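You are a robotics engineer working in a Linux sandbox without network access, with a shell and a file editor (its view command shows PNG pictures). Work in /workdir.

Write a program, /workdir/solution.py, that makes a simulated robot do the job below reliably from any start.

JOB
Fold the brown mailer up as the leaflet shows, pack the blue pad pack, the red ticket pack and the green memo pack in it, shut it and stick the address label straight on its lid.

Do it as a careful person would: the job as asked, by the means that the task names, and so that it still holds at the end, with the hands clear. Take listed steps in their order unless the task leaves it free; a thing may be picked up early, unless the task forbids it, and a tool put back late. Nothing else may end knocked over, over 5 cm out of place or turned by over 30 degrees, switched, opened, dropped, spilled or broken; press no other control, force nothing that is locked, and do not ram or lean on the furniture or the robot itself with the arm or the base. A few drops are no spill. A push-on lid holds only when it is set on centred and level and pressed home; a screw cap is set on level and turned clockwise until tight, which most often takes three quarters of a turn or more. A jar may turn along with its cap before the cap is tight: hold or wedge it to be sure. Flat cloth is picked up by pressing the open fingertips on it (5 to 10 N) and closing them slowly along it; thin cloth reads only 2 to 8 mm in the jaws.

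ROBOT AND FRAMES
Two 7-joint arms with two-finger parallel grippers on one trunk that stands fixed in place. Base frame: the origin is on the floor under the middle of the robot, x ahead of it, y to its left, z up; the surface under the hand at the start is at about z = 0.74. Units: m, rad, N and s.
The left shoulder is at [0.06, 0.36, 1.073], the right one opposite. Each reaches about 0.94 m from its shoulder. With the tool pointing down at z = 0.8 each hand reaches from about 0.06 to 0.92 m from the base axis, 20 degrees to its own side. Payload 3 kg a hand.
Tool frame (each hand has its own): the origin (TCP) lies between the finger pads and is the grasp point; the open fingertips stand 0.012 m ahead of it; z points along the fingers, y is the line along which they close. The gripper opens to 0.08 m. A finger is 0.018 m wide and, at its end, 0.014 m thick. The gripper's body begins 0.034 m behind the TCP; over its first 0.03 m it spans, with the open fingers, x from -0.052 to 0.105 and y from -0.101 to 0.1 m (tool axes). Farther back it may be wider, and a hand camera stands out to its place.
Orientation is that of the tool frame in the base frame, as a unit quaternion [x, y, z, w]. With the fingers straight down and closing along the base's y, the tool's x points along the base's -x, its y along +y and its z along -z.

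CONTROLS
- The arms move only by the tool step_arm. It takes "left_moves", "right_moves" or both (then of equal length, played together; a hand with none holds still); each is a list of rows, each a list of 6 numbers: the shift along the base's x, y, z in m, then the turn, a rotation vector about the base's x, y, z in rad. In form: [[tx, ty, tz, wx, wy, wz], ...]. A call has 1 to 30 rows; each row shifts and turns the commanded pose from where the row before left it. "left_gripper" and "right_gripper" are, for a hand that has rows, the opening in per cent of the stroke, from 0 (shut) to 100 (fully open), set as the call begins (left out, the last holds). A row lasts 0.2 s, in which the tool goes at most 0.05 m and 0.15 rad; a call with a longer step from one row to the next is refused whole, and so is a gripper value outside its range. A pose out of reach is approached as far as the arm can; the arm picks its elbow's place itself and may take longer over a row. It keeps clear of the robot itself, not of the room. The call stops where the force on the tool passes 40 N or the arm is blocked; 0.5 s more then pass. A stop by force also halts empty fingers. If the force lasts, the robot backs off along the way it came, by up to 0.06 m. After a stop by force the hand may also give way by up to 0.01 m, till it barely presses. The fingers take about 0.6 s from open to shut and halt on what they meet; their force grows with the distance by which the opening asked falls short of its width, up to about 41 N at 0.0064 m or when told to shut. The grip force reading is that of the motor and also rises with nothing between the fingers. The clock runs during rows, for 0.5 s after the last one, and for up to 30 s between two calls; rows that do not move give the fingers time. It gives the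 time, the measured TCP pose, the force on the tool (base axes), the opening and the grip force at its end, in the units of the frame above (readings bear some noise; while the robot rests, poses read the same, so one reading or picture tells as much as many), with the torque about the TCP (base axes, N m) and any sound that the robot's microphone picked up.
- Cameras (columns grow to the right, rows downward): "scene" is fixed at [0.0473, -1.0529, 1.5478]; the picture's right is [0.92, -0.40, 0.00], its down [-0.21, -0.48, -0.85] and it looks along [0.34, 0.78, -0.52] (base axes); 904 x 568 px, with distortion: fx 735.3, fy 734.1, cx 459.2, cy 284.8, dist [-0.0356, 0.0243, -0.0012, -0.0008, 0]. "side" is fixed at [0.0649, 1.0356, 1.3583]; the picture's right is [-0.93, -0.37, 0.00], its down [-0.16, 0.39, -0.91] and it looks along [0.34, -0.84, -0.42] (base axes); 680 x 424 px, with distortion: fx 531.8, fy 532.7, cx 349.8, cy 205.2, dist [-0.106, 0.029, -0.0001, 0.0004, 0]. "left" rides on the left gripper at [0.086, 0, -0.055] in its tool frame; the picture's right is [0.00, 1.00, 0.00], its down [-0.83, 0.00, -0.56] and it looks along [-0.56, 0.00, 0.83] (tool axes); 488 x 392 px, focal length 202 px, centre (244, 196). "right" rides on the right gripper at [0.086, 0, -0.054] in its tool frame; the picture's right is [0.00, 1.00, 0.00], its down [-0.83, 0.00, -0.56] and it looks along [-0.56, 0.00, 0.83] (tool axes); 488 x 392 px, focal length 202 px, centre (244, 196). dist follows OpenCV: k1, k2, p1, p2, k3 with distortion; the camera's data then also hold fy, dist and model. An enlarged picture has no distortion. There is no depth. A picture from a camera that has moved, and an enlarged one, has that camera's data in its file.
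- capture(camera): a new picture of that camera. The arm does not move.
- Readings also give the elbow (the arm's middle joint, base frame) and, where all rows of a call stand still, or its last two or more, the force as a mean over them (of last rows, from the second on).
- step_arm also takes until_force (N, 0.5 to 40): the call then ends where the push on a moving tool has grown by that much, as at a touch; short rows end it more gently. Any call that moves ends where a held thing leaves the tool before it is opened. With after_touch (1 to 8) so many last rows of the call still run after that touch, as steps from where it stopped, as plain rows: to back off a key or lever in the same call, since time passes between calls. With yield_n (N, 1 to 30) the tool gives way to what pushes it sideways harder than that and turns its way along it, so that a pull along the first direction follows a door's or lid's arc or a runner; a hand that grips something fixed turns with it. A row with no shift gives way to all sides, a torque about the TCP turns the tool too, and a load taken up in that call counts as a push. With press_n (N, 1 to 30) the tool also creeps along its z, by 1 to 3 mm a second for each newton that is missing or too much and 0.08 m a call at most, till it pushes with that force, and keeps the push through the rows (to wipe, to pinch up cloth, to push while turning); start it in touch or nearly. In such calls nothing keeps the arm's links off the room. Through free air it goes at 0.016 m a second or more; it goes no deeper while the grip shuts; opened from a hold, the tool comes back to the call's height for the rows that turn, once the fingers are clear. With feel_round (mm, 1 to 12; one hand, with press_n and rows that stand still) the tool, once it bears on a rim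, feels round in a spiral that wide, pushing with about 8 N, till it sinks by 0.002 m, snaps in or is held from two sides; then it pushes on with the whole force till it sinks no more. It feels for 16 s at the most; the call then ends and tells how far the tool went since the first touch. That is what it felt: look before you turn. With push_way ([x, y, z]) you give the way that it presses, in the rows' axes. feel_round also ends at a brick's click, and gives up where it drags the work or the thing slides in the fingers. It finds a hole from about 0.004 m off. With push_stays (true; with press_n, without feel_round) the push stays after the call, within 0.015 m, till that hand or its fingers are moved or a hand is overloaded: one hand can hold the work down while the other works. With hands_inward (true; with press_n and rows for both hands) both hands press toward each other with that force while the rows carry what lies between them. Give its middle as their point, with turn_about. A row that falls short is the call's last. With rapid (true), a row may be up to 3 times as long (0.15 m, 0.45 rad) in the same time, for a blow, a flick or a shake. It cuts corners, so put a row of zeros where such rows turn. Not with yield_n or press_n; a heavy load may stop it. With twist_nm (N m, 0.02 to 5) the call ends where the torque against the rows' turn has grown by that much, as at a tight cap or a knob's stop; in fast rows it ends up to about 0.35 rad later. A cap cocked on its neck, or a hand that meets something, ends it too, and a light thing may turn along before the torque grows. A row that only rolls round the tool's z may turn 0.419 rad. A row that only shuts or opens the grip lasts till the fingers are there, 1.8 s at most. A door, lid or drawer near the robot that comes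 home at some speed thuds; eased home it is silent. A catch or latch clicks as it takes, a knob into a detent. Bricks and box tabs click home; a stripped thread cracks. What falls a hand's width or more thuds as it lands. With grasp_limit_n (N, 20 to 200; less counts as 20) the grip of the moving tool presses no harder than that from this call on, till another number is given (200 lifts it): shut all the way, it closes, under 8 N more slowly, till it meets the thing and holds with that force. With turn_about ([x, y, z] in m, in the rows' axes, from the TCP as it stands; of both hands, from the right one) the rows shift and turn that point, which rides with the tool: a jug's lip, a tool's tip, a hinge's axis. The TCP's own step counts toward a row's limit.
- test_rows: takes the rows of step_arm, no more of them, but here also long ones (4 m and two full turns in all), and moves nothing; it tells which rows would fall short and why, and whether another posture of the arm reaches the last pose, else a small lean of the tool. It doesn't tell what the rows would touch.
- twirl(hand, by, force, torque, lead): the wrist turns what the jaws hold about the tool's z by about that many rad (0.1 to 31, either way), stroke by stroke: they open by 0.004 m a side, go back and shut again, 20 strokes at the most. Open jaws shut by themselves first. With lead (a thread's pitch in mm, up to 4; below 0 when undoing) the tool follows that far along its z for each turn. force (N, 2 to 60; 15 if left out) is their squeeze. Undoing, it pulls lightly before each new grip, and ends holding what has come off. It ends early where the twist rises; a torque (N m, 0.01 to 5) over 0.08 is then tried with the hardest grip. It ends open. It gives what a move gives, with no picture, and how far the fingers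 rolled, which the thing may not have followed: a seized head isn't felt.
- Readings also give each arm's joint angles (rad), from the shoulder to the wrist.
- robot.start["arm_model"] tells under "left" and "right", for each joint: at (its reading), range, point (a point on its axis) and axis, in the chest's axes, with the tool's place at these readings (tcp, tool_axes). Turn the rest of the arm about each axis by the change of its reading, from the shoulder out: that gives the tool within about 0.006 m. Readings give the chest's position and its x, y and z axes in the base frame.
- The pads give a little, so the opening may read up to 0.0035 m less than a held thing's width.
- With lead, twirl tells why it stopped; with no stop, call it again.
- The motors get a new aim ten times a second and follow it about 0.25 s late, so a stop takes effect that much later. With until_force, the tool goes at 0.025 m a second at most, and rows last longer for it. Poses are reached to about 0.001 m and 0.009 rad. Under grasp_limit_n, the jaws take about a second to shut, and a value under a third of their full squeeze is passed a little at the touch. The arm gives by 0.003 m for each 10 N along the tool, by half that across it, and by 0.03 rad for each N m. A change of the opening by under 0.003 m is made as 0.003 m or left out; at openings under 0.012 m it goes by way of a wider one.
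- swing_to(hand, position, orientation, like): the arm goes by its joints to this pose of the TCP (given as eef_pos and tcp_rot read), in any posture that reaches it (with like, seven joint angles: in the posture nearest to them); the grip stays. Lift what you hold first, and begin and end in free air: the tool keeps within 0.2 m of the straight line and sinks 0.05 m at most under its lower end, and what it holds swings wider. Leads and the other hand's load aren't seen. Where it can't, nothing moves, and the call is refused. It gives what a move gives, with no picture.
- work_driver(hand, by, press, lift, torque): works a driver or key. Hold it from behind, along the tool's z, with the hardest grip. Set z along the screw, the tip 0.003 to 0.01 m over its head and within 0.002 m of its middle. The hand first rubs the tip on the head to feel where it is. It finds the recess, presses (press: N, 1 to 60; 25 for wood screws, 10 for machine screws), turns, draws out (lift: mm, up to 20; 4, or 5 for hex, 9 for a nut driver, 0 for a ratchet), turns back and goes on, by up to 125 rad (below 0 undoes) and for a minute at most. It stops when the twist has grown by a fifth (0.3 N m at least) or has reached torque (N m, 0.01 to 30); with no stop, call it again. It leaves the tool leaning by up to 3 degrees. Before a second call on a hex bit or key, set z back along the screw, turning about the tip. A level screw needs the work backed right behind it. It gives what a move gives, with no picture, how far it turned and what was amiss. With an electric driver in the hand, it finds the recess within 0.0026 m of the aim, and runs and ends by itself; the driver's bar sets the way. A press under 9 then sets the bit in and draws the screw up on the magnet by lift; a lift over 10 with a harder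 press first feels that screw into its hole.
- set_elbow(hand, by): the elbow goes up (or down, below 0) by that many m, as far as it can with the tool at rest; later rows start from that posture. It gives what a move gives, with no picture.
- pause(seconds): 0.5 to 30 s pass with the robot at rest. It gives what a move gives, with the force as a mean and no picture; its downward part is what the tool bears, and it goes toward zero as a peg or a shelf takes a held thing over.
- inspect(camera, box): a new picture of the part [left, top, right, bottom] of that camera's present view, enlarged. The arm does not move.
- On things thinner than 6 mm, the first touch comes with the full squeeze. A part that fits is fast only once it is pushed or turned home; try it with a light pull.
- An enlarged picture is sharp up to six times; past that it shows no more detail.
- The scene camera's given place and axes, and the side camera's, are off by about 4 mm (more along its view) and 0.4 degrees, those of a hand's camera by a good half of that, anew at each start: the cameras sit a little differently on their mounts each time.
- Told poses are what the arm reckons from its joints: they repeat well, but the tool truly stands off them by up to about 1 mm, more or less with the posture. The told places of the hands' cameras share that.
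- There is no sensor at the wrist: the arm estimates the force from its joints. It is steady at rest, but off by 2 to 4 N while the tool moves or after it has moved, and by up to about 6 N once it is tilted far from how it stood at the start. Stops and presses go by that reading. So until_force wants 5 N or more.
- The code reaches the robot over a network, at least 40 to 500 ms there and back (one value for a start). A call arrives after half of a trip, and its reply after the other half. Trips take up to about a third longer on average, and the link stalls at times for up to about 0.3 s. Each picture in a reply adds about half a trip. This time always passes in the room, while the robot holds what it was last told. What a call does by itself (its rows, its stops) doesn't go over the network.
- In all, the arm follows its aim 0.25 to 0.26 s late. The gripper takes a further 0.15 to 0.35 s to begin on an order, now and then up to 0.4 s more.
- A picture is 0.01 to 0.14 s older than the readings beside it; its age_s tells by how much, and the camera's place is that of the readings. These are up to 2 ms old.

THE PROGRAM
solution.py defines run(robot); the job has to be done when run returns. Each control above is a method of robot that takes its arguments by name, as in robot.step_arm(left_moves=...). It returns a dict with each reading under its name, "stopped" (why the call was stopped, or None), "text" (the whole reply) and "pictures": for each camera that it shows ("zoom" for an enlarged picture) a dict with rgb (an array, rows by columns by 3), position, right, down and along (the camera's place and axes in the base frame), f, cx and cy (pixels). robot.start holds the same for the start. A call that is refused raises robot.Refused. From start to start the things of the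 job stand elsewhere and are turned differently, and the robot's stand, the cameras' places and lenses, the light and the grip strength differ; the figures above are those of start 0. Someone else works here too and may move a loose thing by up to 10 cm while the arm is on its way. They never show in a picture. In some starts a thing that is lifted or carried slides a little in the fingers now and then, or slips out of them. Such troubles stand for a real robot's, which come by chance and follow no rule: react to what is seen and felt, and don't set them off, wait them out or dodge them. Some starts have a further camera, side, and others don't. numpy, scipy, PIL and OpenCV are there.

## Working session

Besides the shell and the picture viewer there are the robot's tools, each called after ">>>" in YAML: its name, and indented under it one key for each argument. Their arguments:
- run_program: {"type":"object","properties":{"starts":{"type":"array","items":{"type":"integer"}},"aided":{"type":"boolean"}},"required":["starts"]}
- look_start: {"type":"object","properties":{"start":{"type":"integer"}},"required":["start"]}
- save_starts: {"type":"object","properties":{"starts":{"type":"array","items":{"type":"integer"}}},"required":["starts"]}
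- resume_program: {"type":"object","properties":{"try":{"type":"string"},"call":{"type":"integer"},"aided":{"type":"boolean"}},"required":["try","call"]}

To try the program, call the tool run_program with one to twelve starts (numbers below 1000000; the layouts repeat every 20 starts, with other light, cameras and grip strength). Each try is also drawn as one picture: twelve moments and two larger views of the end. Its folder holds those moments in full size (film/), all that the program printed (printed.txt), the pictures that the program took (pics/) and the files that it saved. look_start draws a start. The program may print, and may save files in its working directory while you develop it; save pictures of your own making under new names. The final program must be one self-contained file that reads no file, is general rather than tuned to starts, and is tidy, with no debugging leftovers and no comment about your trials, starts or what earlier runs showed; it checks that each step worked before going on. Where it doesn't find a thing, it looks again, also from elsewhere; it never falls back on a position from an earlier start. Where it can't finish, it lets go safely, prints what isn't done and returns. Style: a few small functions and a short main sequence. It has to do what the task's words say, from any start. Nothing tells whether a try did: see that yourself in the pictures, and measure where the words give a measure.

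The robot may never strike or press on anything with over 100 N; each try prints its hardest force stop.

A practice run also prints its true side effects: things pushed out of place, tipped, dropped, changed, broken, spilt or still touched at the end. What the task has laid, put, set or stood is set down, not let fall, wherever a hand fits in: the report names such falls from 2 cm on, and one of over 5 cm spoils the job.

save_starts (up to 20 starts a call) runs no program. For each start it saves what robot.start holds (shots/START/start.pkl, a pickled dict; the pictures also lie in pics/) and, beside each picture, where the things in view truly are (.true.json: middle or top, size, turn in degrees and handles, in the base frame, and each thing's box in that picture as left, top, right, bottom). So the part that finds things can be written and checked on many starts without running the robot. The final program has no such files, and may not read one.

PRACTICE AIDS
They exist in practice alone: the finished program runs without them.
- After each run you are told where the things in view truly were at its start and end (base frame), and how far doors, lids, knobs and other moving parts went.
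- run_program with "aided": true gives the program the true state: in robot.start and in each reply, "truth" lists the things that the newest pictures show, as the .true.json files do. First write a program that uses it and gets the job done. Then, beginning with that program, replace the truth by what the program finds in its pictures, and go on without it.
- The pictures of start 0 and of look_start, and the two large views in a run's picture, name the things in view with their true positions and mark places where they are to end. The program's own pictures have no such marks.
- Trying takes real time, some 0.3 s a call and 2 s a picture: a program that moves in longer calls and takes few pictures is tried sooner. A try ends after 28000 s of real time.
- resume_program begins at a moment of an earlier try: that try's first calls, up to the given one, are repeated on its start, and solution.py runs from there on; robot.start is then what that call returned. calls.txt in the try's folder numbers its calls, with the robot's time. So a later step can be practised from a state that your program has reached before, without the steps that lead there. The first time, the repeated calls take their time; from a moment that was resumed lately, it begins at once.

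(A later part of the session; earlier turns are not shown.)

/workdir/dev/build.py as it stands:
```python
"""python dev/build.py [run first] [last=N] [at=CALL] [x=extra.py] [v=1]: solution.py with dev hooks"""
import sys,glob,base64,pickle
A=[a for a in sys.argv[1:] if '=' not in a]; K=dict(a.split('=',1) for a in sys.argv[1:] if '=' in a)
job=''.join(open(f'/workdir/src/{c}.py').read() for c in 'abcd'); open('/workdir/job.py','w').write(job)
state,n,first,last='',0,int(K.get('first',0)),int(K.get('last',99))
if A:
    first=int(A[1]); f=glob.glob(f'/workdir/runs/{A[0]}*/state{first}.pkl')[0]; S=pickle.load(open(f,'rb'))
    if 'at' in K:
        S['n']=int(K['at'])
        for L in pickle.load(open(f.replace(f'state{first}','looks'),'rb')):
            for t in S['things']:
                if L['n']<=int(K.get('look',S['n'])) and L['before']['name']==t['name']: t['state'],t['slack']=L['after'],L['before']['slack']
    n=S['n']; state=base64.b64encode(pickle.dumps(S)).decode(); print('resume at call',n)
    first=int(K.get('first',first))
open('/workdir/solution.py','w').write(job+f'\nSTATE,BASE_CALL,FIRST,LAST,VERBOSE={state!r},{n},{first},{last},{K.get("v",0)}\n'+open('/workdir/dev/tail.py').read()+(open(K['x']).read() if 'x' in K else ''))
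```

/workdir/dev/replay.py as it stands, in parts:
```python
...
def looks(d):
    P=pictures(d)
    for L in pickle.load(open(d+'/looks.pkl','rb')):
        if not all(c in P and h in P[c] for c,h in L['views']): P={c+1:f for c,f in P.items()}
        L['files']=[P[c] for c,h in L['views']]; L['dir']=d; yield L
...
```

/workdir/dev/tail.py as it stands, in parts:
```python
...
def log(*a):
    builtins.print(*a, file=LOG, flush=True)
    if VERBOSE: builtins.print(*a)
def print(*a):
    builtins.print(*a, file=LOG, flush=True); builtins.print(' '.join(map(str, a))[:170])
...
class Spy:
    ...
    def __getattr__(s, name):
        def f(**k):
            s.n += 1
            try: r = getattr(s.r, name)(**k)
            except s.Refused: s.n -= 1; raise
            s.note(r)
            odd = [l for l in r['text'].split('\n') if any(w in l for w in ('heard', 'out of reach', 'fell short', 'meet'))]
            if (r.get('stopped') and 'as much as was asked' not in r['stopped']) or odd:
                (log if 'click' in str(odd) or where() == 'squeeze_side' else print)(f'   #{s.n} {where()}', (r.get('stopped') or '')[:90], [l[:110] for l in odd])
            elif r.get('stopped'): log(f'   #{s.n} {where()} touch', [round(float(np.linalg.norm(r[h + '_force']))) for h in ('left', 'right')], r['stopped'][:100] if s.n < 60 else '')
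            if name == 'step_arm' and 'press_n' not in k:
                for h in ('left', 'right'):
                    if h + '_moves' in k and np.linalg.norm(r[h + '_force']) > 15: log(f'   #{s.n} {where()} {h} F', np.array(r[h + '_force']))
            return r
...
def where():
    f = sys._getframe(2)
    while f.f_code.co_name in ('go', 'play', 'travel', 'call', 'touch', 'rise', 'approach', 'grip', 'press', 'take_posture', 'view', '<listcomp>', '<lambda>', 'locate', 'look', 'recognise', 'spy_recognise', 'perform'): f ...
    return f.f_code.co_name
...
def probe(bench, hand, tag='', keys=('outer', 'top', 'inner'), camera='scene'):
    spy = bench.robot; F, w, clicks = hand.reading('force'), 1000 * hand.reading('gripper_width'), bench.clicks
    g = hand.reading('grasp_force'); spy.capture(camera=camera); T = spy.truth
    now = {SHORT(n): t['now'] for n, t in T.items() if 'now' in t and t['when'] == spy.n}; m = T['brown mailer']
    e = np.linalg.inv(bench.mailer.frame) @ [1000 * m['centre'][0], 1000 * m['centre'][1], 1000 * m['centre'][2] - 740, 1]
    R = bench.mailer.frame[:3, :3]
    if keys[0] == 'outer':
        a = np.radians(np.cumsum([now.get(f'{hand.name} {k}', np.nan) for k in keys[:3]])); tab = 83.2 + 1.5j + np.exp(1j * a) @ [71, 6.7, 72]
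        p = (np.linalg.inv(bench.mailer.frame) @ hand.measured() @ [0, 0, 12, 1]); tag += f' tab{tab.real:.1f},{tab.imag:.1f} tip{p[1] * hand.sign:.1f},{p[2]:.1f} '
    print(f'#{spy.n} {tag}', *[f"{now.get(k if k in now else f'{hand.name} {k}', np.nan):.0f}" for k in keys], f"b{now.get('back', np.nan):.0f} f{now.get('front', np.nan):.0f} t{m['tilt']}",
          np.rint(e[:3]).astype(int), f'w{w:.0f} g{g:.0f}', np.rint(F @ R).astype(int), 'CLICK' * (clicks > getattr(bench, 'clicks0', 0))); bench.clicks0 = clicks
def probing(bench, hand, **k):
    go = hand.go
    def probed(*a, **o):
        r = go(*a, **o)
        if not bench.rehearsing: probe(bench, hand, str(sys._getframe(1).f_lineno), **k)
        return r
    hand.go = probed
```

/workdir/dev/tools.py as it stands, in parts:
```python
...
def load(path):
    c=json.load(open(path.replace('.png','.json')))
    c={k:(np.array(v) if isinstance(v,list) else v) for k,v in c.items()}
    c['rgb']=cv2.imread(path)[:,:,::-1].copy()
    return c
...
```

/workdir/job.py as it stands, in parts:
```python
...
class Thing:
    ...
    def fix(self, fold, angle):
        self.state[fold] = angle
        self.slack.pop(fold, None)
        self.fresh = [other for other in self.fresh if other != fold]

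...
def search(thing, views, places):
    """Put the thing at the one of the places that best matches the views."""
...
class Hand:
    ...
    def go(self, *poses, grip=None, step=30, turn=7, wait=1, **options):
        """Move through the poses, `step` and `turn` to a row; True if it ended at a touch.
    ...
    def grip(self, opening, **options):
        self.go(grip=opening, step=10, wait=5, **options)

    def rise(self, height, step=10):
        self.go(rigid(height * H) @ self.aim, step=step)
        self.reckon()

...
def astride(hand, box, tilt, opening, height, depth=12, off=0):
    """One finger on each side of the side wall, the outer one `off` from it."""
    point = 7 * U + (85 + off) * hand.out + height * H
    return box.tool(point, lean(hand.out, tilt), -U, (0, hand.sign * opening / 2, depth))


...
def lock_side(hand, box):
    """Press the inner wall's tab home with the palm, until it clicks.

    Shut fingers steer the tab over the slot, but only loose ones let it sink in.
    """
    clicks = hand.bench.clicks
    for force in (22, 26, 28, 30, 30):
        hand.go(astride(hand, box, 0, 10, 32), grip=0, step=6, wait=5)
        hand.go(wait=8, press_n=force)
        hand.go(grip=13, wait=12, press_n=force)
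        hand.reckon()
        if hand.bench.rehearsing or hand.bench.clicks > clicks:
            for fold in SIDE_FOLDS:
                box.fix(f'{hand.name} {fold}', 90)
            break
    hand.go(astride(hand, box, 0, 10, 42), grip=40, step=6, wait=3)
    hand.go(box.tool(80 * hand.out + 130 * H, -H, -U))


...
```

```bash
cd /workdir && cat > dev/locks.py <<'E'
import sys,glob,re
for r in sys.argv[1:]:
    for d in sorted(glob.glob(f'/workdir/runs/{r}*')):
        t=open(d+'/log.txt').read(); o=d[-8:]
        for k in (4,5):
            m=re.search(rf'== {k} .*?(?=== {k+1}|\Z)',t,re.S)
            if not m: continue
            s=m.group(0); L=[l for l in s.split('\n') if 'lock_side' in l or 'squeeze_side' in l]
            o+=' | '+''.join('C' if 'click' in l else 's' if 'squeeze' in l else 'f' for l in L).ljust(12)
            e=re.findall(r'crease brown \[(.*?)\]',s); a=re.findall(r'action brown \[(.*?)\]',s); p=re.findall(r'place \[(.*?)\]',s)
            o+=f' {e[-1] if e else ""} pl {p[0] if p else ""}'
        print(o)
E
python dev/locks.py 090 095 097 | cut -c1-150
```

```text
_start28 | C            497.9   3.3  14.4 pl 498.   4.  15. | ffC          487.  102.  -15.8 pl 486. 100. -15.
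_start31 | C            522.1 -20.5  -0.2 pl 522. -20.   0. | fC           521.9  64.   -7.4 pl 522.   64.   -7.5
_start32 | C            521.6 -19.9  -0.2 pl 522. -20.   0. | fC           521.5  64.1  -7.8 pl 522.   64.   -7.5
_start34 | ffC          473.8 -20.7  -7.7 pl 474.  -20.   -7.5 | C            474.7 100.2 -22.4 pl 474.  100.  -22.5
_start35 | fC           520.8 -20.7  -0.3 pl 522. -20.   0. | fCfffffffff  522.7  63.9  -7.6 pl 522.   64.   -7.5
_start36 | fC           474.8  26.9  -7.8 pl 474.   28.   -7.5 | fC           474.9  89.2 -29.9 pl 474.  88. -30.
_start38 | C            509.3  -7.7  -7.8 pl 510.   -8.   -7.5 | fC           486.3  88.6 -15.3 pl 486.  88. -15.
_start39 | ffC          497.9 -19.4   0.1 pl 498. -20.   0. | C            474.9 100.3 -15.  pl 474. 100. -15.
start100 | sC           484.5 -31.1  15.2 pl 486. -32.  15. | sffC         520.1  76.3 -14.7 pl 522.  76. -15.
start101
start102 | sssC         521.9 -44.3  -0.1 pl 522. -44.   0. | ssfC         522.3  75.1  -7.6 pl 522.   76.   -7.5
start103
start104 | sfC          510.5 -56.9   7.2 pl 510.  -56.    7.5 | sfC          508.7  88.2 -15.1 pl 510.  88. -15.
start105 | C            473.2 -18.4 -14.8 pl 474. -20. -15. | fC           474.2 138.7 -22.1 pl 474.  136.  -22.5
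start106 | C            498.    5.1  -6.7 pl 498.    4.   -7.5 | fC           473.7  54.4 -22.1 pl 474.   52.  -22.5
start107 | sC           497.9 -56.3   0.  pl 498. -56.   0. | sfC          520.4  89.6  -7.3 pl 522.   88.   -7.5
start108 | C            523.7   6.1   0.2 pl 522.   4.   0. | sfC          486.  102.2 -14.9 pl 486. 100. -15.
start109 | fC           522.5 -20.1   0.1 pl 522. -20.   0. | C            520.9  65.1 -14.4 pl 522.  64. -15.
start110 | ssC          522.8 -20.7  -0.5 pl 522. -20.   0. | sC           509.9  76.   -8.  pl 510.   76.   -7.5
start111 | C            522.4 -20.1  -0.4 pl 522. -20.   0. | C            522.2  64.6  -7.4 pl 522.   64.   -7.5
start112 | C            520.9 -20.4  -0.6 pl 522. -20.   0. | fC           521.8  64.7  -7.6 pl 522.   64.   -7.5
start113 | sC           484.7 -67.9  -8.1 pl 486.  -68.   -7.5 | ssC          510.5  64.8  -7.9 pl 510.   64.   -7.5
start114 | C            474.7 -18.7  -7.4 pl 474.  -20.   -7.5 | sffC         475.5  88.5 -22.7 pl 474.   88.  -22.5
start115 | ffffffffC    521.1 -20.6   0.  pl 522. -20.   0. | sfC          522.2  64.7  -7.2 pl 522.   64.   -7.5
start116 | sC           486.4  -7.7 -14.9 pl 486.  -8. -15. | fC           474.3  76.5 -30.2 pl 474.  76. -30.
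start117 | sC           485.8  -8.8   0.1 pl 486.  -8.   0. | sfC          522.6 100.4 -14.7 pl 522. 100. -15.
start118 | sC           509.7  -7.4  -7.4 pl 510.   -8.   -7.5 | C            521.6 136.6  -7.5 pl 522.  136.   -7.5
start119 | sffC         497.2  -7.7  -0.1 pl 498.  -8.   0. | fC           485.8 113.2 -15.1 pl 486. 112. -15.
```

```bash
cd /workdir && export OMP_NUM_THREADS=1 OPENBLAS_NUM_THREADS=1 && cat > dev/e.py <<'E'
def SETUP(bench):
    box, hand = bench.mailer, bench.left
    hand.parked = False; bench.right.parked = False
    K = ('outer', 'top', 'inner', 'back ear', 'front ear', 'lid', 'tuck')
    probe(bench, hand, 'start', K)
    probing(bench, hand, keys=K)
    lock_side(hand, box)
E
python dev/build.py 097_start115 4 at=201 last=4 x=dev/e.py
```

```text
resume at call 201
```

>>> resume_program:
  try: "097_start115"
  call: 201
  aided: true

```text
start 115: the program ran to its end; ended at 517 s after 29 calls; force stops 1, the hardest at 54 N; side effects: mailer front is still touched; picture: runs/100_start115/film.png
truly, at the start (base frame, m): brown mailer middle [0.445, -0.061, 0.741], turned -69.0 degrees; blue pad pack middle [0.685, 0.262, 0.748], turned -55.0 degrees; brown mailer inside top [0.449, -0.059, 0.743], turned -69.0 degrees; red ticket pack middle [0.642, 0.143, 0.748], turned -6.0 degrees; green memo pack middle [0.425, 0.239, 0.748], turned 132.0 degrees; address label middle [0.626, -0.341, 0.816], turned -85.0 degrees; label feeder middle [0.679, -0.336, 0.777], turned -85.0 degrees; brown mailer right back ear middle [0.562, -0.126, 0.741], turned to 0.0 degrees (shut 90.0, open 0.0); brown mailer right lid wing middle [0.641, -0.091, 0.741], turned to 0.0 degrees (shut 90.0, open 0.0); brown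 mailer right inner wall middle [0.515, -0.244, 0.741], turned to -0.0 degrees (shut 90.0, open 0.0); brown mailer right wall top middle [0.502, -0.208, 0.741], turned to -0.0 degrees (shut 90.0, open 0.0); brown mailer right outer wall middle [0.488, -0.172, 0.741], turned to -0.0 degrees (shut 90.0, open 0.0); brown mailer back wall middle [0.527, -0.03, 0.741], turned to -0.0 degrees (shut 90.0, open 0.0); brown mailer lid middle [0.607, 0.001, 0.741], turned to -0.0 degrees (shut 90.0, open 0.0); brown mailer right front ear middle [0.402, -0.187, 0.741], turned to -0.0 degrees (shut 90.0, open 0.0); brown mailer left lid wing middle [0.571, 0.092, 0.741], turned to 0.0 degrees (shut 90.0, open 0.0)
truly, at the end (base frame, m): brown mailer middle [0.522, -0.02, 0.742], turned -90.0 degrees; blue pad pack middle [0.685, 0.262, 0.748], turned -55.0 degrees; brown mailer inside top [0.526, -0.02, 0.743], turned -90.0 degrees; red ticket pack middle [0.54, 0.3, 0.748], turned 0.0 degrees; green memo pack middle [0.417, 0.3, 0.748], turned 180.0 degrees; address label middle [0.626, -0.341, 0.816], turned -85.0 degrees; brown mailer right front ear middle [0.47, -0.122, 0.776], turned to -0.7 degrees (shut 90.0, open 0.0); brown mailer left lid wing middle [0.579, 0.078, 0.862], turned to -1.4 degrees (shut 90.0, open 0.0); brown mailer front wall middle [0.471, -0.02, 0.777], turned to 89.9 degrees (shut 90.0, open 0.0); brown mailer left wall top middle [0.523, 0.06, 0.812], turned to 92.6 degrees (shut 90.0, open 0.0); brown mailer right outer wall middle [0.522, -0.139, 0.742], turned to 0.4 degrees (shut 90.0, open 0.0); brown mailer lid middle [0.578, -0.02, 0.862], turned to -1.5 degrees (shut 90.0, open 0.0); brown mailer left inner wall middle [0.523, 0.056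, 0.778], turned to 86.8 degrees (shut 90.0, open 0.0); brown mailer left outer wall middle [0.523, 0.064, 0.777], turned to 89.6 degrees (shut 90.0, open 0.0); brown mailer left back ear middle [0.552, 0.06, 0.776], turned to 89.4 degrees (shut 90.0, open 0.0); brown mailer left front ear middle [0.494, 0.06, 0.776], turned to 89.5 degrees (shut 90.0, open 0.0)
truly, parts that move: brown mailer right back ear turns from 90 (shut) to 0 (open) degrees: 0 at the start, -7.7 to 0 on the way, -7.7 at the end; brown mailer right lid wing turns from 90 (shut) to 0 (open) degrees: 0 at the start, 0 to 0.1 on the way, 0.1 at the end; brown mailer right inner wall turns from 90 (shut) to 0 (open) degrees: -0 at the start, -0 to 0.3 on the way, 0.3 at the end; brown mailer right wall top turns from 90 (shut) to 0 (open) degrees: -0 at the start, -0.4 to -0 on the way, -0.2 at the end; brown mailer right outer wall turns from 90 (shut) to 0 (open) degrees: -0 at the start, -0 to 2.8 on the way, 0.4 at the end; brown mailer back wall turns from 90 (shut) to 0 (open) degrees: -0 at the start, -0 to 86.5 on the way, 86.5 at the end; brown mailer lid turns from 90 (shut) to 0 (open) degrees: -0 at the start, -1.5 to 11.9 on the way, -1.5 at the end; brown mailer right front ear turns from 90 (shut) to 0 (open) degrees: -0 at the start, -0.7 to -0 on the way, -0.7 at the end
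#202 start tab73.4,2.8 tip78.4,29.7  90 70 107 90 90 nan nan b84 f90 t0 [2 1 1] w13 g0 [-4  3 21] 
#204 1257 tab73.5,2.9 tip79.6,29.8  90 70 108 90 90 nan nan b84 f90 t0 [2 1 2] w11 g17 [-4  0 18] 
#206 1258 tab74.0,2.9 tip79.7,29.8  90 70 108 90 90 nan nan b84 f90 t0 [2 1 2] w11 g18 [-6  3 20] 
#208 1259 tab74.0,2.8 tip79.3,29.7  90 71 107 90 90 nan nan b84 f90 t0 [2 1 2] w14 g0 [-5  1 22] 
#210 1257 tab75.0,2.9 tip80.2,29.9  90 70 109 90 90 nan nan b84 f90 t0 [2 1 2] w10 g18 [-1 -1 17] 
#212 1258 tab75.2,2.9 tip80.3,29.7  90 70 109 90 90 nan nan b84 f90 t0 [2 1 2] w10 g17 [-5  1 26] 
#214 1259 tab75.1,2.8 tip80.1,29.6  90 70 108 90 90 nan nan b84 f90 t0 [2 1 2] w13 g0 [-4  1 24] 
#216 1257 tab75.2,2.9 tip80.2,29.7  90 70 109 90 90 nan nan b84 f90 t0 [2 1 2] w10 g20 [-2  0 20] 
#218 1258 tab75.4,2.9 tip80.2,29.7  90 70 109 90 90 nan nan b84 f90 t0 [2 1 2] w10 g19 [-3  3 28] 
#220 1259 tab75.3,2.8 tip79.6,30.0  90 70 108 90 90 nan nan b84 f90 t0 [2 1 2] w13 g0 [-4  2 27] 
#222 1257 tab75.4,2.9 tip80.2,30.1  90 70 109 90 90 nan nan b84 f90 t0 [2 1 2] w10 g21 [-1  1 23] 
#224 1258 tab75.5,2.9 tip80.3,30.0  90 70 109 90 90 nan nan b84 f90 t0 [2 1 2] w10 g21 [-4  3 29] 
#226 1259 tab75.7,0.3 tip79.4,27.7  90 93 87 89 89 nan nan b85 f90 t0 [2 1 2] w13 g0 [-2  1  3] CLICK
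#228 1265 tab75.7,0.3 tip79.8,41.9  90 93 87 89 90 nan nan b86 f90 t0 [2 1 2] w40 g0 [-1  0 -1] 
#230 1266 tab75.7,0.3 tip80.2,130.0  90 93 87 89 90 -2 nan bnan f90 t0 [1 1 2] w40 g0 [-1 -1 -1] 
END #230 517s cpu 0
```

```bash
cd /workdir && export OMP_NUM_THREADS=1 OPENBLAS_NUM_THREADS=1 && python - <<'E'
import sys; sys.path.insert(0,'dev'); from sub import sub
sub('c','''    Shut fingers steer the tab over the slot, but only loose ones let it sink in.
''','''    Shut fingers steer the tab over the slot while the palm is off, but only loose ones let it sink in.
''')
sub('c','''                box.fix(f'{hand.name} {fold}', 90)
            break
    hand.go(astride(hand, box, 0, 10, 42), grip=40''','''                box.fix(f'{hand.name} {fold}', 90)
            break
        hand.rise(12, step=4)
    hand.go(astride(hand, box, 0, 10, 42), grip=40''')
E
cat > dev/e.py <<'E'
def SETUP(bench):
    box, hand = bench.mailer, bench.left
    hand.parked = False; bench.right.parked = False
    K = ('outer', 'top', 'inner')
    probing(bench, hand, keys=K)
    hand.rise(12, step=4)
    lock_side(hand, box)
E
sed -i 's/w{w:.0f} g{g/w{w:.1f} g{g/' dev/tail.py
python dev/build.py 097_start115 4 at=201 last=4 x=dev/e.py
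```

```text
resume at call 201
```

>>> resume_program:
  try: "097_start115"
  call: 201
  aided: true

```text
start 115: the program ran to its end; ended at 505 s after 20 calls; force stops 1, the hardest at 55 N; side effects: mailer front is still touched; picture: runs/101_start115/film.png
truly, at the start (base frame, m): brown mailer middle [0.445, -0.061, 0.741], turned -69.0 degrees; blue pad pack middle [0.685, 0.262, 0.748], turned -55.0 degrees; brown mailer inside top [0.449, -0.059, 0.743], turned -69.0 degrees; red ticket pack middle [0.642, 0.143, 0.748], turned -6.0 degrees; green memo pack middle [0.425, 0.239, 0.748], turned 132.0 degrees; address label middle [0.626, -0.341, 0.816], turned -85.0 degrees; label feeder middle [0.679, -0.336, 0.777], turned -85.0 degrees; brown mailer right back ear middle [0.562, -0.126, 0.741], turned to 0.0 degrees (shut 90.0, open 0.0); brown mailer right lid wing middle [0.641, -0.091, 0.741], turned to 0.0 degrees (shut 90.0, open 0.0); brown mailer right inner wall middle [0.515, -0.244, 0.741], turned to -0.0 degrees (shut 90.0, open 0.0); brown mailer right wall top middle [0.502, -0.208, 0.741], turned to -0.0 degrees (shut 90.0, open 0.0); brown mailer right outer wall middle [0.488, -0.172, 0.741], turned to -0.0 degrees (shut 90.0, open 0.0); brown mailer back wall middle [0.527, -0.03, 0.741], turned to -0.0 degrees (shut 90.0, open 0.0); brown mailer lid middle [0.607, 0.001, 0.741], turned to -0.0 degrees (shut 90.0, open 0.0); brown mailer right front ear middle [0.402, -0.187, 0.741], turned to -0.0 degrees (shut 90.0, open 0.0); brown mailer left lid wing middle [0.571, 0.092, 0.741], turned to 0.0 degrees (shut 90.0, open 0.0)
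truly, at the end (base frame, m): brown mailer middle [0.522, -0.02, 0.742], turned -90.0 degrees; blue pad pack middle [0.685, 0.262, 0.748], turned -55.0 degrees; brown mailer inside top [0.526, -0.02, 0.743], turned -90.0 degrees; red ticket pack middle [0.54, 0.3, 0.748], turned 0.0 degrees; green memo pack middle [0.417, 0.3, 0.748], turned 180.0 degrees; address label middle [0.626, -0.341, 0.816], turned -85.0 degrees; brown mailer right front ear middle [0.47, -0.122, 0.776], turned to -0.7 degrees (shut 90.0, open 0.0); brown mailer left wall top middle [0.523, 0.06, 0.813], turned to 90.8 degrees (shut 90.0, open 0.0); brown mailer left lid wing middle [0.579, 0.078, 0.862], turned to -1.3 degrees (shut 90.0, open 0.0); brown mailer front wall middle [0.471, -0.02, 0.777], turned to 90.0 degrees (shut 90.0, open 0.0); brown mailer left inner wall middle [0.523, 0.057, 0.778], turned to 88.6 degrees (shut 90.0, open 0.0); brown mailer left outer wall middle [0.523, 0.064, 0.777], turned to 89.6 degrees (shut 90.0, open 0.0); brown mailer left front ear middle [0.494, 0.06, 0.776], turned to 89.5 degrees (shut 90.0, open 0.0); brown mailer right outer wall middle [0.522, -0.139, 0.742], turned to 0.5 degrees (shut 90.0, open 0.0); brown mailer left back ear middle [0.552, 0.06, 0.776], turned to 89.4 degrees (shut 90.0, open 0.0); brown mailer lid middle [0.578, -0.02, 0.862], turned to -0.9 degrees (shut 90.0, open 0.0)
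truly, parts that move: brown mailer right back ear turns from 90 (shut) to 0 (open) degrees: 0 at the start, 0 to 0 on the way, 0 at the end; brown mailer right lid wing turns from 90 (shut) to 0 (open) degrees: 0 at the start, 0 to 0 on the way, 0 at the end; brown mailer right inner wall turns from 90 (shut) to 0 (open) degrees: -0 at the start, -0 to -0 on the way, -0 at the end; brown mailer right wall top turns from 90 (shut) to 0 (open) degrees: -0 at the start, -0 to -0 on the way, -0 at the end; brown mailer right outer wall turns from 90 (shut) to 0 (open) degrees: -0 at the start, -0 to 0.5 on the way, 0.5 at the end; brown mailer back wall turns from 90 (shut) to 0 (open) degrees: -0 at the start, -0 to 86.4 on the way, 86.4 at the end; brown mailer lid turns from 90 (shut) to 0 (open) degrees: -0 at the start, -0.9 to -0 on the way, -0.9 at the end; brown mailer right front ear turns from 90 (shut) to 0 (open) degrees: -0 at the start, -0.7 to -0 on the way, -0.7 at the end
#203 674 tab73.1,2.9 tip80.4,30.9  90 70 107 b84 f90 t0 [1 1 2] w13.2 g0 [-1  0  1] 
#205 1257 tab76.9,2.8 tip80.3,32.3  90 70 110 b84 f90 t0 [2 0 2] w9.3 g25 [-1  2  1] 
#207 1258 tab76.9,2.8 tip80.0,32.3  90 70 110 b84 f90 t0 [2 0 1] w9.3 g25 [-8  6 22] 
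   #208 probed stopped in row 2 (left hand): the force on the tool passed its limit at 55 N (the readings []
#209 1259 tab70.1,3.1 tip78.7,29.9  90 71 103 b84 f90 t0 [1 1 2] w13.8 g2 [0 0 2] 
#211 674 tab69.0,3.2 tip79.0,41.4  90 71 102 b84 f91 t1 [2 1 4] w13.5 g2 [ 0  0 -2] 
#213 1257 tab76.9,2.8 tip80.1,38.6  90 70 110 b84 f90 t0 [1 1 2] w9.3 g21 [-2  2 11] 
#215 1258 tab77.0,1.6 tip79.7,36.8  90 80 100 b85 f90 t0 [1 1 2] w9.6 g22 [-8  5 25] CLICK
#217 1259 tab75.8,0.4 tip78.3,27.8  90 91 89 b86 f90 t0 [2 1 2] w13.8 g1 [-10   3  28] 
#219 1266 tab75.7,0.5 tip81.8,30.0  90 91 89 b86 f90 t0 [2 1 2] w39.6 g0 [-2  0  0] 
#221 1267 tab75.7,0.5 tip82.4,118.4  90 91 89 bnan f90 t0 [1 1 2] w39.6 g0 [ 0 -2 -1] 
END #221 504s cpu 0
```

```bash
cd /workdir && export OMP_NUM_THREADS=1 OPENBLAS_NUM_THREADS=1
python - <<'E'
import sys; sys.path.insert(0,'dev'); from sub import sub
sub('c','''        hand.go(astride(hand, box, 0, 10, 32), grip=0, step=6, wait=5)
''','''        hand.go(astride(hand, box, 0, 10, 30.5), step=6, wait=2)
        hand.grip(0, grasp_limit_n=20)
''')
s=open('dev/tail.py').read()
s=s.replace("""            if name == 'step_arm' and 'press_n' not in k:
""","""            if name == 'step_arm' and where() == 'lock_side':
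                h = 'left' if 'left_moves' in k else 'right'
                log(f"    #{s.n} L {'P%d' % k['press_n'] if 'press_n' in k else '--'} z{1000 * r[h + '_eef_pos'][2] - 752:.1f} w{1000 * r[h + '_gripper_width']:.1f} F{r[h + '_force'][2]:.0f}")
            elif name == 'step_arm' and 'press_n' not in k:
""")
open('dev/tail.py','w').write(s)
E
cat > dev/jumps.py <<'E'
import sys,glob,pickle,numpy as np
np.set_printoptions(precision=0,suppress=True)
for r in sys.argv[1:]:
    for d in sorted(glob.glob(f'/workdir/runs/{r}*')):
        for L in pickle.load(open(d+'/looks.pkl','rb')):
            b,a=L['before']['state'],L['after']; e=np.array([a[k]-b[k] for k in('x','y','yaw')])
            if b['x'] and L['n']>12 and L['ok'] and np.hypot(*e[:2])>(22 if L['before']['colour']=='brown' else 12): print(d[-8:],L['n'],L['before']['colour'],e)
E
python dev/jumps.py 090 095 097
```

```text
_start28 405 red [-35.   8.  10.]
_start36 356 blue [-34. -74.  -0.]
_start39 27 brown [11. 25.  1.]
start100 71 brown [ -8. -23.  -2.]
start100 400 red [-49. -42.  -0.]
start105 42 brown [ 2. 60.  0.]
start105 53 brown [ 3. 32.  1.]
start110 30 green [-44.  23.  -3.]
start113 69 brown [ -6. -22.  -2.]
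start113 235 red [12. -7. 10.]
start117 72 brown [  7. -27.  -2.]
start117 411 red [-244.  -46.  125.]
start119 28 brown [14. 41.  1.]
```

```bash
cd /workdir && export OMP_NUM_THREADS=1 OPENBLAS_NUM_THREADS=1 && python dev/build.py && python -c "import solution" && (python -m pyflakes job.py 2>&1 | head; awk 'length>120{print FILENAME": "FNR": "length}' job.py; python - <<'E'
import re,ast
s=open('job.py').read(); t=ast.parse(s)
names=[n.name for n in ast.walk(t) if isinstance(n,(ast.FunctionDef,ast.ClassDef))]+[x.id for n in t.body if isinstance(n,ast.Assign) for g in n.targets for x in ast.walk(g) if isinstance(x,ast.Name)]
print('used once:',[n for n in set(names) if len(re.findall(r'\b'+n+r'\b',s))<2]); print(len(s.split('\n')),'lines')
for f in ast.walk(t):
    if isinstance(f,ast.FunctionDef):
        st={n.id for n in ast.walk(f) if isinstance(n,ast.Name) and isinstance(n.ctx,ast.Store)}|{a.arg for a in f.args.args}
        ld={n.id for n in ast.walk(f) if isinstance(n,ast.Name) and isinstance(n.ctx,ast.Load)}
        if st-ld-{'_','self'}: print(f.name,st-ld)
E
)
```

```text
python3.13: No module named pyflakes
used once: ['run']
1846 lines
search {'score'}
bare_table {'count'}
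```

>>> run_program:
  starts: [120,121,122,123,124,125,126,127,128,129,130,135]

```text
start 120: the program ran to its end; ended at 1240 s after 567 calls; force stops 0; side effects: none; picture: runs/102_start120/film.png
truly, at the start (base frame, m): brown mailer middle [0.364, -0.102, 0.741], turned -110.0 degrees; blue pad pack middle [0.436, 0.201, 0.748], turned 97.0 degrees; brown mailer inside top [0.367, -0.104, 0.743], turned -110.0 degrees; red ticket pack middle [0.604, 0.192, 0.748], turned 84.0 degrees; green memo pack middle [0.326, 0.205, 0.748], turned 75.0 degrees; address label middle [0.532, -0.34, 0.816], turned -80.0 degrees; brown mailer lid middle [0.526, -0.161, 0.741], turned to -0.0 degrees (shut 90.0, open 0.0); brown mailer back wall middle [0.446, -0.132, 0.741], turned to -0.0 degrees (shut 90.0, open 0.0); brown mailer right lid wing middle [0.492, -0.253, 0.741], turned to 0.0 degrees (shut 90.0, open 0.0); brown mailer right back ear middle [0.409, -0.228, 0.741], turned to 0.0 degrees (shut 90.0, open 0.0); brown mailer tuck flap middle [0.603, -0.188, 0.741], turned to -0.0 degrees (shut 90.0, open 0.0); brown mailer left lid wing middle [0.558, -0.068, 0.741], turned to 0.0 degrees (shut 90.0, open 0.0); brown mailer left back ear middle [0.479, -0.035, 0.741], turned to 0.0 degrees (shut 90.0, open 0.0); label feeder middle [0.584, -0.33, 0.777], turned -80.0 degrees; brown mailer right outer wall middle [0.323, -0.214, 0.741], turned to -0.0 degrees (shut 90.0, open 0.0); brown mailer left outer wall middle [0.404, 0.01, 0.741], turned to -0.0 degrees (shut 90.0, open 0.0)
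truly, at the end (base frame, m): brown mailer middle [0.501, -0.003, 0.741], turned -83.0 degrees; blue pad pack middle [0.503, -0.004, 0.751], turned -84.0 degrees; brown mailer inside top [0.505, -0.002, 0.743], turned -83.0 degrees; red ticket pack middle [0.503, -0.002, 0.767], turned -84.0 degrees; green memo pack middle [0.503, -0.003, 0.783], turned 95.0 degrees; address label middle [0.506, -0.022, 0.812], turned -84.0 degrees; label feeder middle [0.584, -0.33, 0.777], turned -80.0 degrees; brown mailer right wall top middle [0.51, -0.082, 0.813], turned to 85.4 degrees (shut 90.0, open 0.0); brown mailer left wall top middle [0.492, 0.077, 0.812], turned to 93.6 degrees (shut 90.0, open 0.0); brown mailer right front ear middle [0.481, -0.085, 0.776], turned to 89.5 degrees (shut 90.0, open 0.0); brown mailer right outer wall middle [0.51, -0.086, 0.777], turned to 89.6 degrees (shut 90.0, open 0.0); brown mailer left outer wall middle [0.491, 0.08, 0.777], turned to 89.6 degrees (shut 90.0, open 0.0); brown mailer right lid wing middle [0.511, -0.074, 0.784], turned to 90.6 degrees (shut 90.0, open 0.0); brown mailer right inner wall middle [0.509, -0.078, 0.778], turned to 94.0 degrees (shut 90.0, open 0.0); brown mailer left lid wing middle [0.495, 0.07, 0.784], turned to 89.2 degrees (shut 90.0, open 0.0); brown mailer left inner wall middle [0.492, 0.073, 0.777], turned to 85.8 degrees (shut 90.0, open 0.0)
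truly, parts that move: brown mailer lid turns from 90 (shut) to 0 (open) degrees: -0 at the start, -101.4 to 91.5 on the way, 91.5 at the end; brown mailer back wall turns from 90 (shut) to 0 (open) degrees: -0 at the start, -0 to 144.6 on the way, 91.1 at the end; brown mailer right lid wing turns from 90 (shut) to 0 (open) degrees: 0 at the start, -12.5 to 164.5 on the way, 90.6 at the end; brown mailer right back ear turns from 90 (shut) to 0 (open) degrees: 0 at the start, -18.7 to 168.4 on the way, 89.7 at the end; brown mailer tuck flap turns from 90 (shut) to 0 (open) degrees: -0 at the start, -0 to 115.2 on the way, 88.1 at the end; brown mailer left lid wing turns from 90 (shut) to 0 (open) degrees: 0 at the start, -0.1 to 153.9 on the way, 89.2 at the end; brown mailer left back ear turns from 90 (shut) to 0 (open) degrees: 0 at the start, -18.7 to 149.2 on the way, 89.5 at the end; brown mailer right outer wall turns from 90 (shut) to 0 (open) degrees: -0 at the start, -0 to 90.4 on the way, 89.6 at the end
END #567 1240s cpu 68

start 121: the program ran to its end; ended at 1534 s after 681 calls; force stops 0; side effects: none; picture: runs/102_start121/film.png
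truly, at the start (base frame, m): brown mailer middle [0.408, -0.011, 0.741], turned -88.0 degrees; blue pad pack middle [0.54, 0.321, 0.748], turned -169.0 degrees; brown mailer inside top [0.412, -0.011, 0.743], turned -88.0 degrees; red ticket pack middle [0.585, 0.218, 0.748], turned -166.0 degrees; green memo pack middle [0.34, 0.358, 0.748], turned 65.0 degrees; address label middle [0.501, -0.231, 0.816], turned -75.0 degrees; brown mailer right back ear middle [0.497, -0.11, 0.741], turned to 0.0 degrees (shut 90.0, open 0.0); brown mailer back wall middle [0.495, -0.007, 0.741], turned to -0.0 degrees (shut 90.0, open 0.0); brown mailer right outer wall middle [0.413, -0.13, 0.741], turned to -0.0 degrees (shut 90.0, open 0.0); label feeder middle [0.552, -0.217, 0.777], turned -75.0 degrees; brown mailer right lid wing middle [0.583, -0.102, 0.741], turned to 0.0 degrees (shut 90.0, open 0.0); brown mailer lid middle [0.58, -0.004, 0.741], turned to -0.0 degrees (shut 90.0, open 0.0); brown mailer right wall top middle [0.414, -0.169, 0.741], turned to -0.0 degrees (shut 90.0, open 0.0); brown mailer left back ear middle [0.489, 0.095, 0.741], turned to 0.0 degrees (shut 90.0, open 0.0); brown mailer right inner wall middle [0.416, -0.207, 0.741], turned to -0.0 degrees (shut 90.0, open 0.0); brown mailer right front ear middle [0.327, -0.117, 0.741], turned to -0.0 degrees (shut 90.0, open 0.0)
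truly, at the end (base frame, m): brown mailer middle [0.503, 0.017, 0.741], turned -98.0 degrees; blue pad pack middle [0.503, 0.016, 0.751], turned -98.0 degrees; brown mailer inside top [0.507, 0.016, 0.743], turned -98.0 degrees; red ticket pack middle [0.503, 0.019, 0.767], turned -98.0 degrees; green memo pack middle [0.503, 0.02, 0.783], turned 82.0 degrees; address label middle [0.504, -0.003, 0.812], turned -98.0 degrees; label feeder middle [0.552, -0.217, 0.777], turned -75.0 degrees; brown mailer right wall top middle [0.492, -0.063, 0.813], turned to 85.6 degrees (shut 90.0, open 0.0); brown mailer left wall top middle [0.514, 0.096, 0.813], turned to 88.0 degrees (shut 90.0, open 0.0); brown mailer right outer wall middle [0.492, -0.066, 0.777], turned to 89.6 degrees (shut 90.0, open 0.0); brown mailer left front ear middle [0.486, 0.1, 0.776], turned to 89.5 degrees (shut 90.0, open 0.0); brown mailer right lid wing middle [0.496, -0.055, 0.784], turned to 89.2 degrees (shut 90.0, open 0.0); brown mailer left outer wall middle [0.515, 0.099, 0.777], turned to 89.6 degrees (shut 90.0, open 0.0); brown mailer right inner wall middle [0.493, -0.059, 0.778], turned to 93.8 degrees (shut 90.0, open 0.0); brown mailer right back ear middle [0.52, -0.066, 0.775], turned to 89.8 degrees (shut 90.0, open 0.0); brown mailer right front ear middle [0.463, -0.059, 0.776], turned to 89.5 degrees (shut 90.0, open 0.0)
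truly, parts that move: brown mailer right back ear turns from 90 (shut) to 0 (open) degrees: 0 at the start, -22.5 to 164.8 on the way, 89.8 at the end; brown mailer back wall turns from 90 (shut) to 0 (open) degrees: -0 at the start, -0 to 146 on the way, 91.1 at the end; brown mailer right outer wall turns from 90 (shut) to 0 (open) degrees: -0 at the start, -0 to 90.4 on the way, 89.6 at the end; brown mailer right lid wing turns from 90 (shut) to 0 (open) degrees: 0 at the start, -12.5 to 160.7 on the way, 89.2 at the end; brown mailer lid turns from 90 (shut) to 0 (open) degrees: -0 at the start, -102.5 to 91.5 on the way, 91.5 at the end; brown mailer right wall top turns from 90 (shut) to 0 (open) degrees: -0 at the start, -0.5 to 99.3 on the way, 85.6 at the end; brown mailer left back ear turns from 90 (shut) to 0 (open) degrees: 0 at the start, -22.5 to 150.4 on the way, 89.5 at the end; brown mailer right inner wall turns from 90 (shut) to 0 (open) degrees: -0 at the start, -0 to 114.4 on the way, 93.8 at the end
 #44 110s make_room red NOT FOUND [460. 420.   0.] q0.00 s0.67
 #61 146s make_room green NOT FOUND [340. 410.   0.] q0.00 s0.42
   #388 fetch stopped in row 5 (left hand): the held thing left the tool; the commanded pose is now the  []
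put the packs in: the blue pad pack is not in the fingers
   #428 fetch stopped in row 5 (left hand): the held thing left the tool; the commanded pose is now the  []
put the packs in: the blue pad pack is not in the fingers
   #502 stow stopped in row 8 (left hand): the held thing left the tool; the commanded pose is now the  []
put the packs in: the green memo pack is not in the fingers
END #681 1534s cpu 101

start 122: the program ran to its end; ended at 1293 s after 534 calls; force stops 0; side effects: none; picture: runs/102_start122/film.png
truly, at the start (base frame, m): brown mailer middle [0.443, 0.019, 0.741], turned -109.0 degrees; blue pad pack middle [0.642, 0.255, 0.748], turned 174.0 degrees; brown mailer inside top [0.447, 0.018, 0.743], turned -109.0 degrees; red ticket pack middle [0.639, 0.143, 0.748], turned -17.0 degrees; green memo pack middle [0.401, 0.231, 0.748], turned -96.0 degrees; address label middle [0.655, -0.303, 0.816], turned -58.0 degrees; label feeder middle [0.7, -0.275, 0.777], turned -58.0 degrees; brown mailer right lid wing middle [0.574, -0.129, 0.741], turned to 0.0 degrees (shut 90.0, open 0.0); brown mailer left inner wall middle [0.506, 0.204, 0.741], turned to -0.0 degrees (shut 90.0, open 0.0); brown mailer tuck flap middle [0.683, -0.063, 0.741], turned to -0.0 degrees (shut 90.0, open 0.0); brown mailer left wall top middle [0.494, 0.169, 0.741], turned to -0.0 degrees (shut 90.0, open 0.0); brown mailer right back ear middle [0.491, -0.106, 0.741], turned to 0.0 degrees (shut 90.0, open 0.0); brown mailer lid middle [0.606, -0.037, 0.741], turned to -0.0 degrees (shut 90.0, open 0.0); brown mailer left outer wall middle [0.481, 0.132, 0.741], turned to -0.0 degrees (shut 90.0, open 0.0); brown mailer left front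 ear middle [0.395, 0.144, 0.741], turned to -0.0 degrees (shut 90.0, open 0.0); brown mailer left back ear middle [0.557, 0.089, 0.741], turned to 0.0 degrees (shut 90.0, open 0.0)
truly, at the end (base frame, m): brown mailer middle [0.501, 0.006, 0.741], turned -91.0 degrees; blue pad pack middle [0.501, 0.006, 0.751], turned -91.0 degrees; brown mailer inside top [0.505, 0.006, 0.743], turned -91.0 degrees; red ticket pack middle [0.501, 0.005, 0.767], turned 89.0 degrees; green memo pack middle [0.501, 0.008, 0.783], turned 88.0 degrees; address label middle [0.503, -0.013, 0.812], turned -91.0 degrees; brown mailer right wall top middle [0.5, -0.074, 0.813], turned to 86.6 degrees (shut 90.0, open 0.0); brown mailer left wall top middle [0.502, 0.087, 0.813], turned to 86.4 degrees (shut 90.0, open 0.0); brown mailer right outer wall middle [0.5, -0.077, 0.777], turned to 89.6 degrees (shut 90.0, open 0.0); brown mailer left outer wall middle [0.502, 0.09, 0.777], turned to 89.6 degrees (shut 90.0, open 0.0); brown mailer right front ear middle [0.471, -0.073, 0.776], turned to 89.5 degrees (shut 90.0, open 0.0); brown mailer left front ear middle [0.473, 0.087, 0.776], turned to 89.5 degrees (shut 90.0, open 0.0); brown mailer right lid wing middle [0.503, -0.065, 0.784], turned to 91.9 degrees (shut 90.0, open 0.0); brown mailer left lid wing middle [0.505, 0.079, 0.784], turned to 89.4 degrees (shut 90.0, open 0.0); brown mailer right inner wall middle [0.5, -0.07, 0.778], turned to 92.8 degrees (shut 90.0, open 0.0); brown mailer left inner wall middle [0.502, 0.083, 0.778], turned to 93.0 degrees (shut 90.0, open 0.0)
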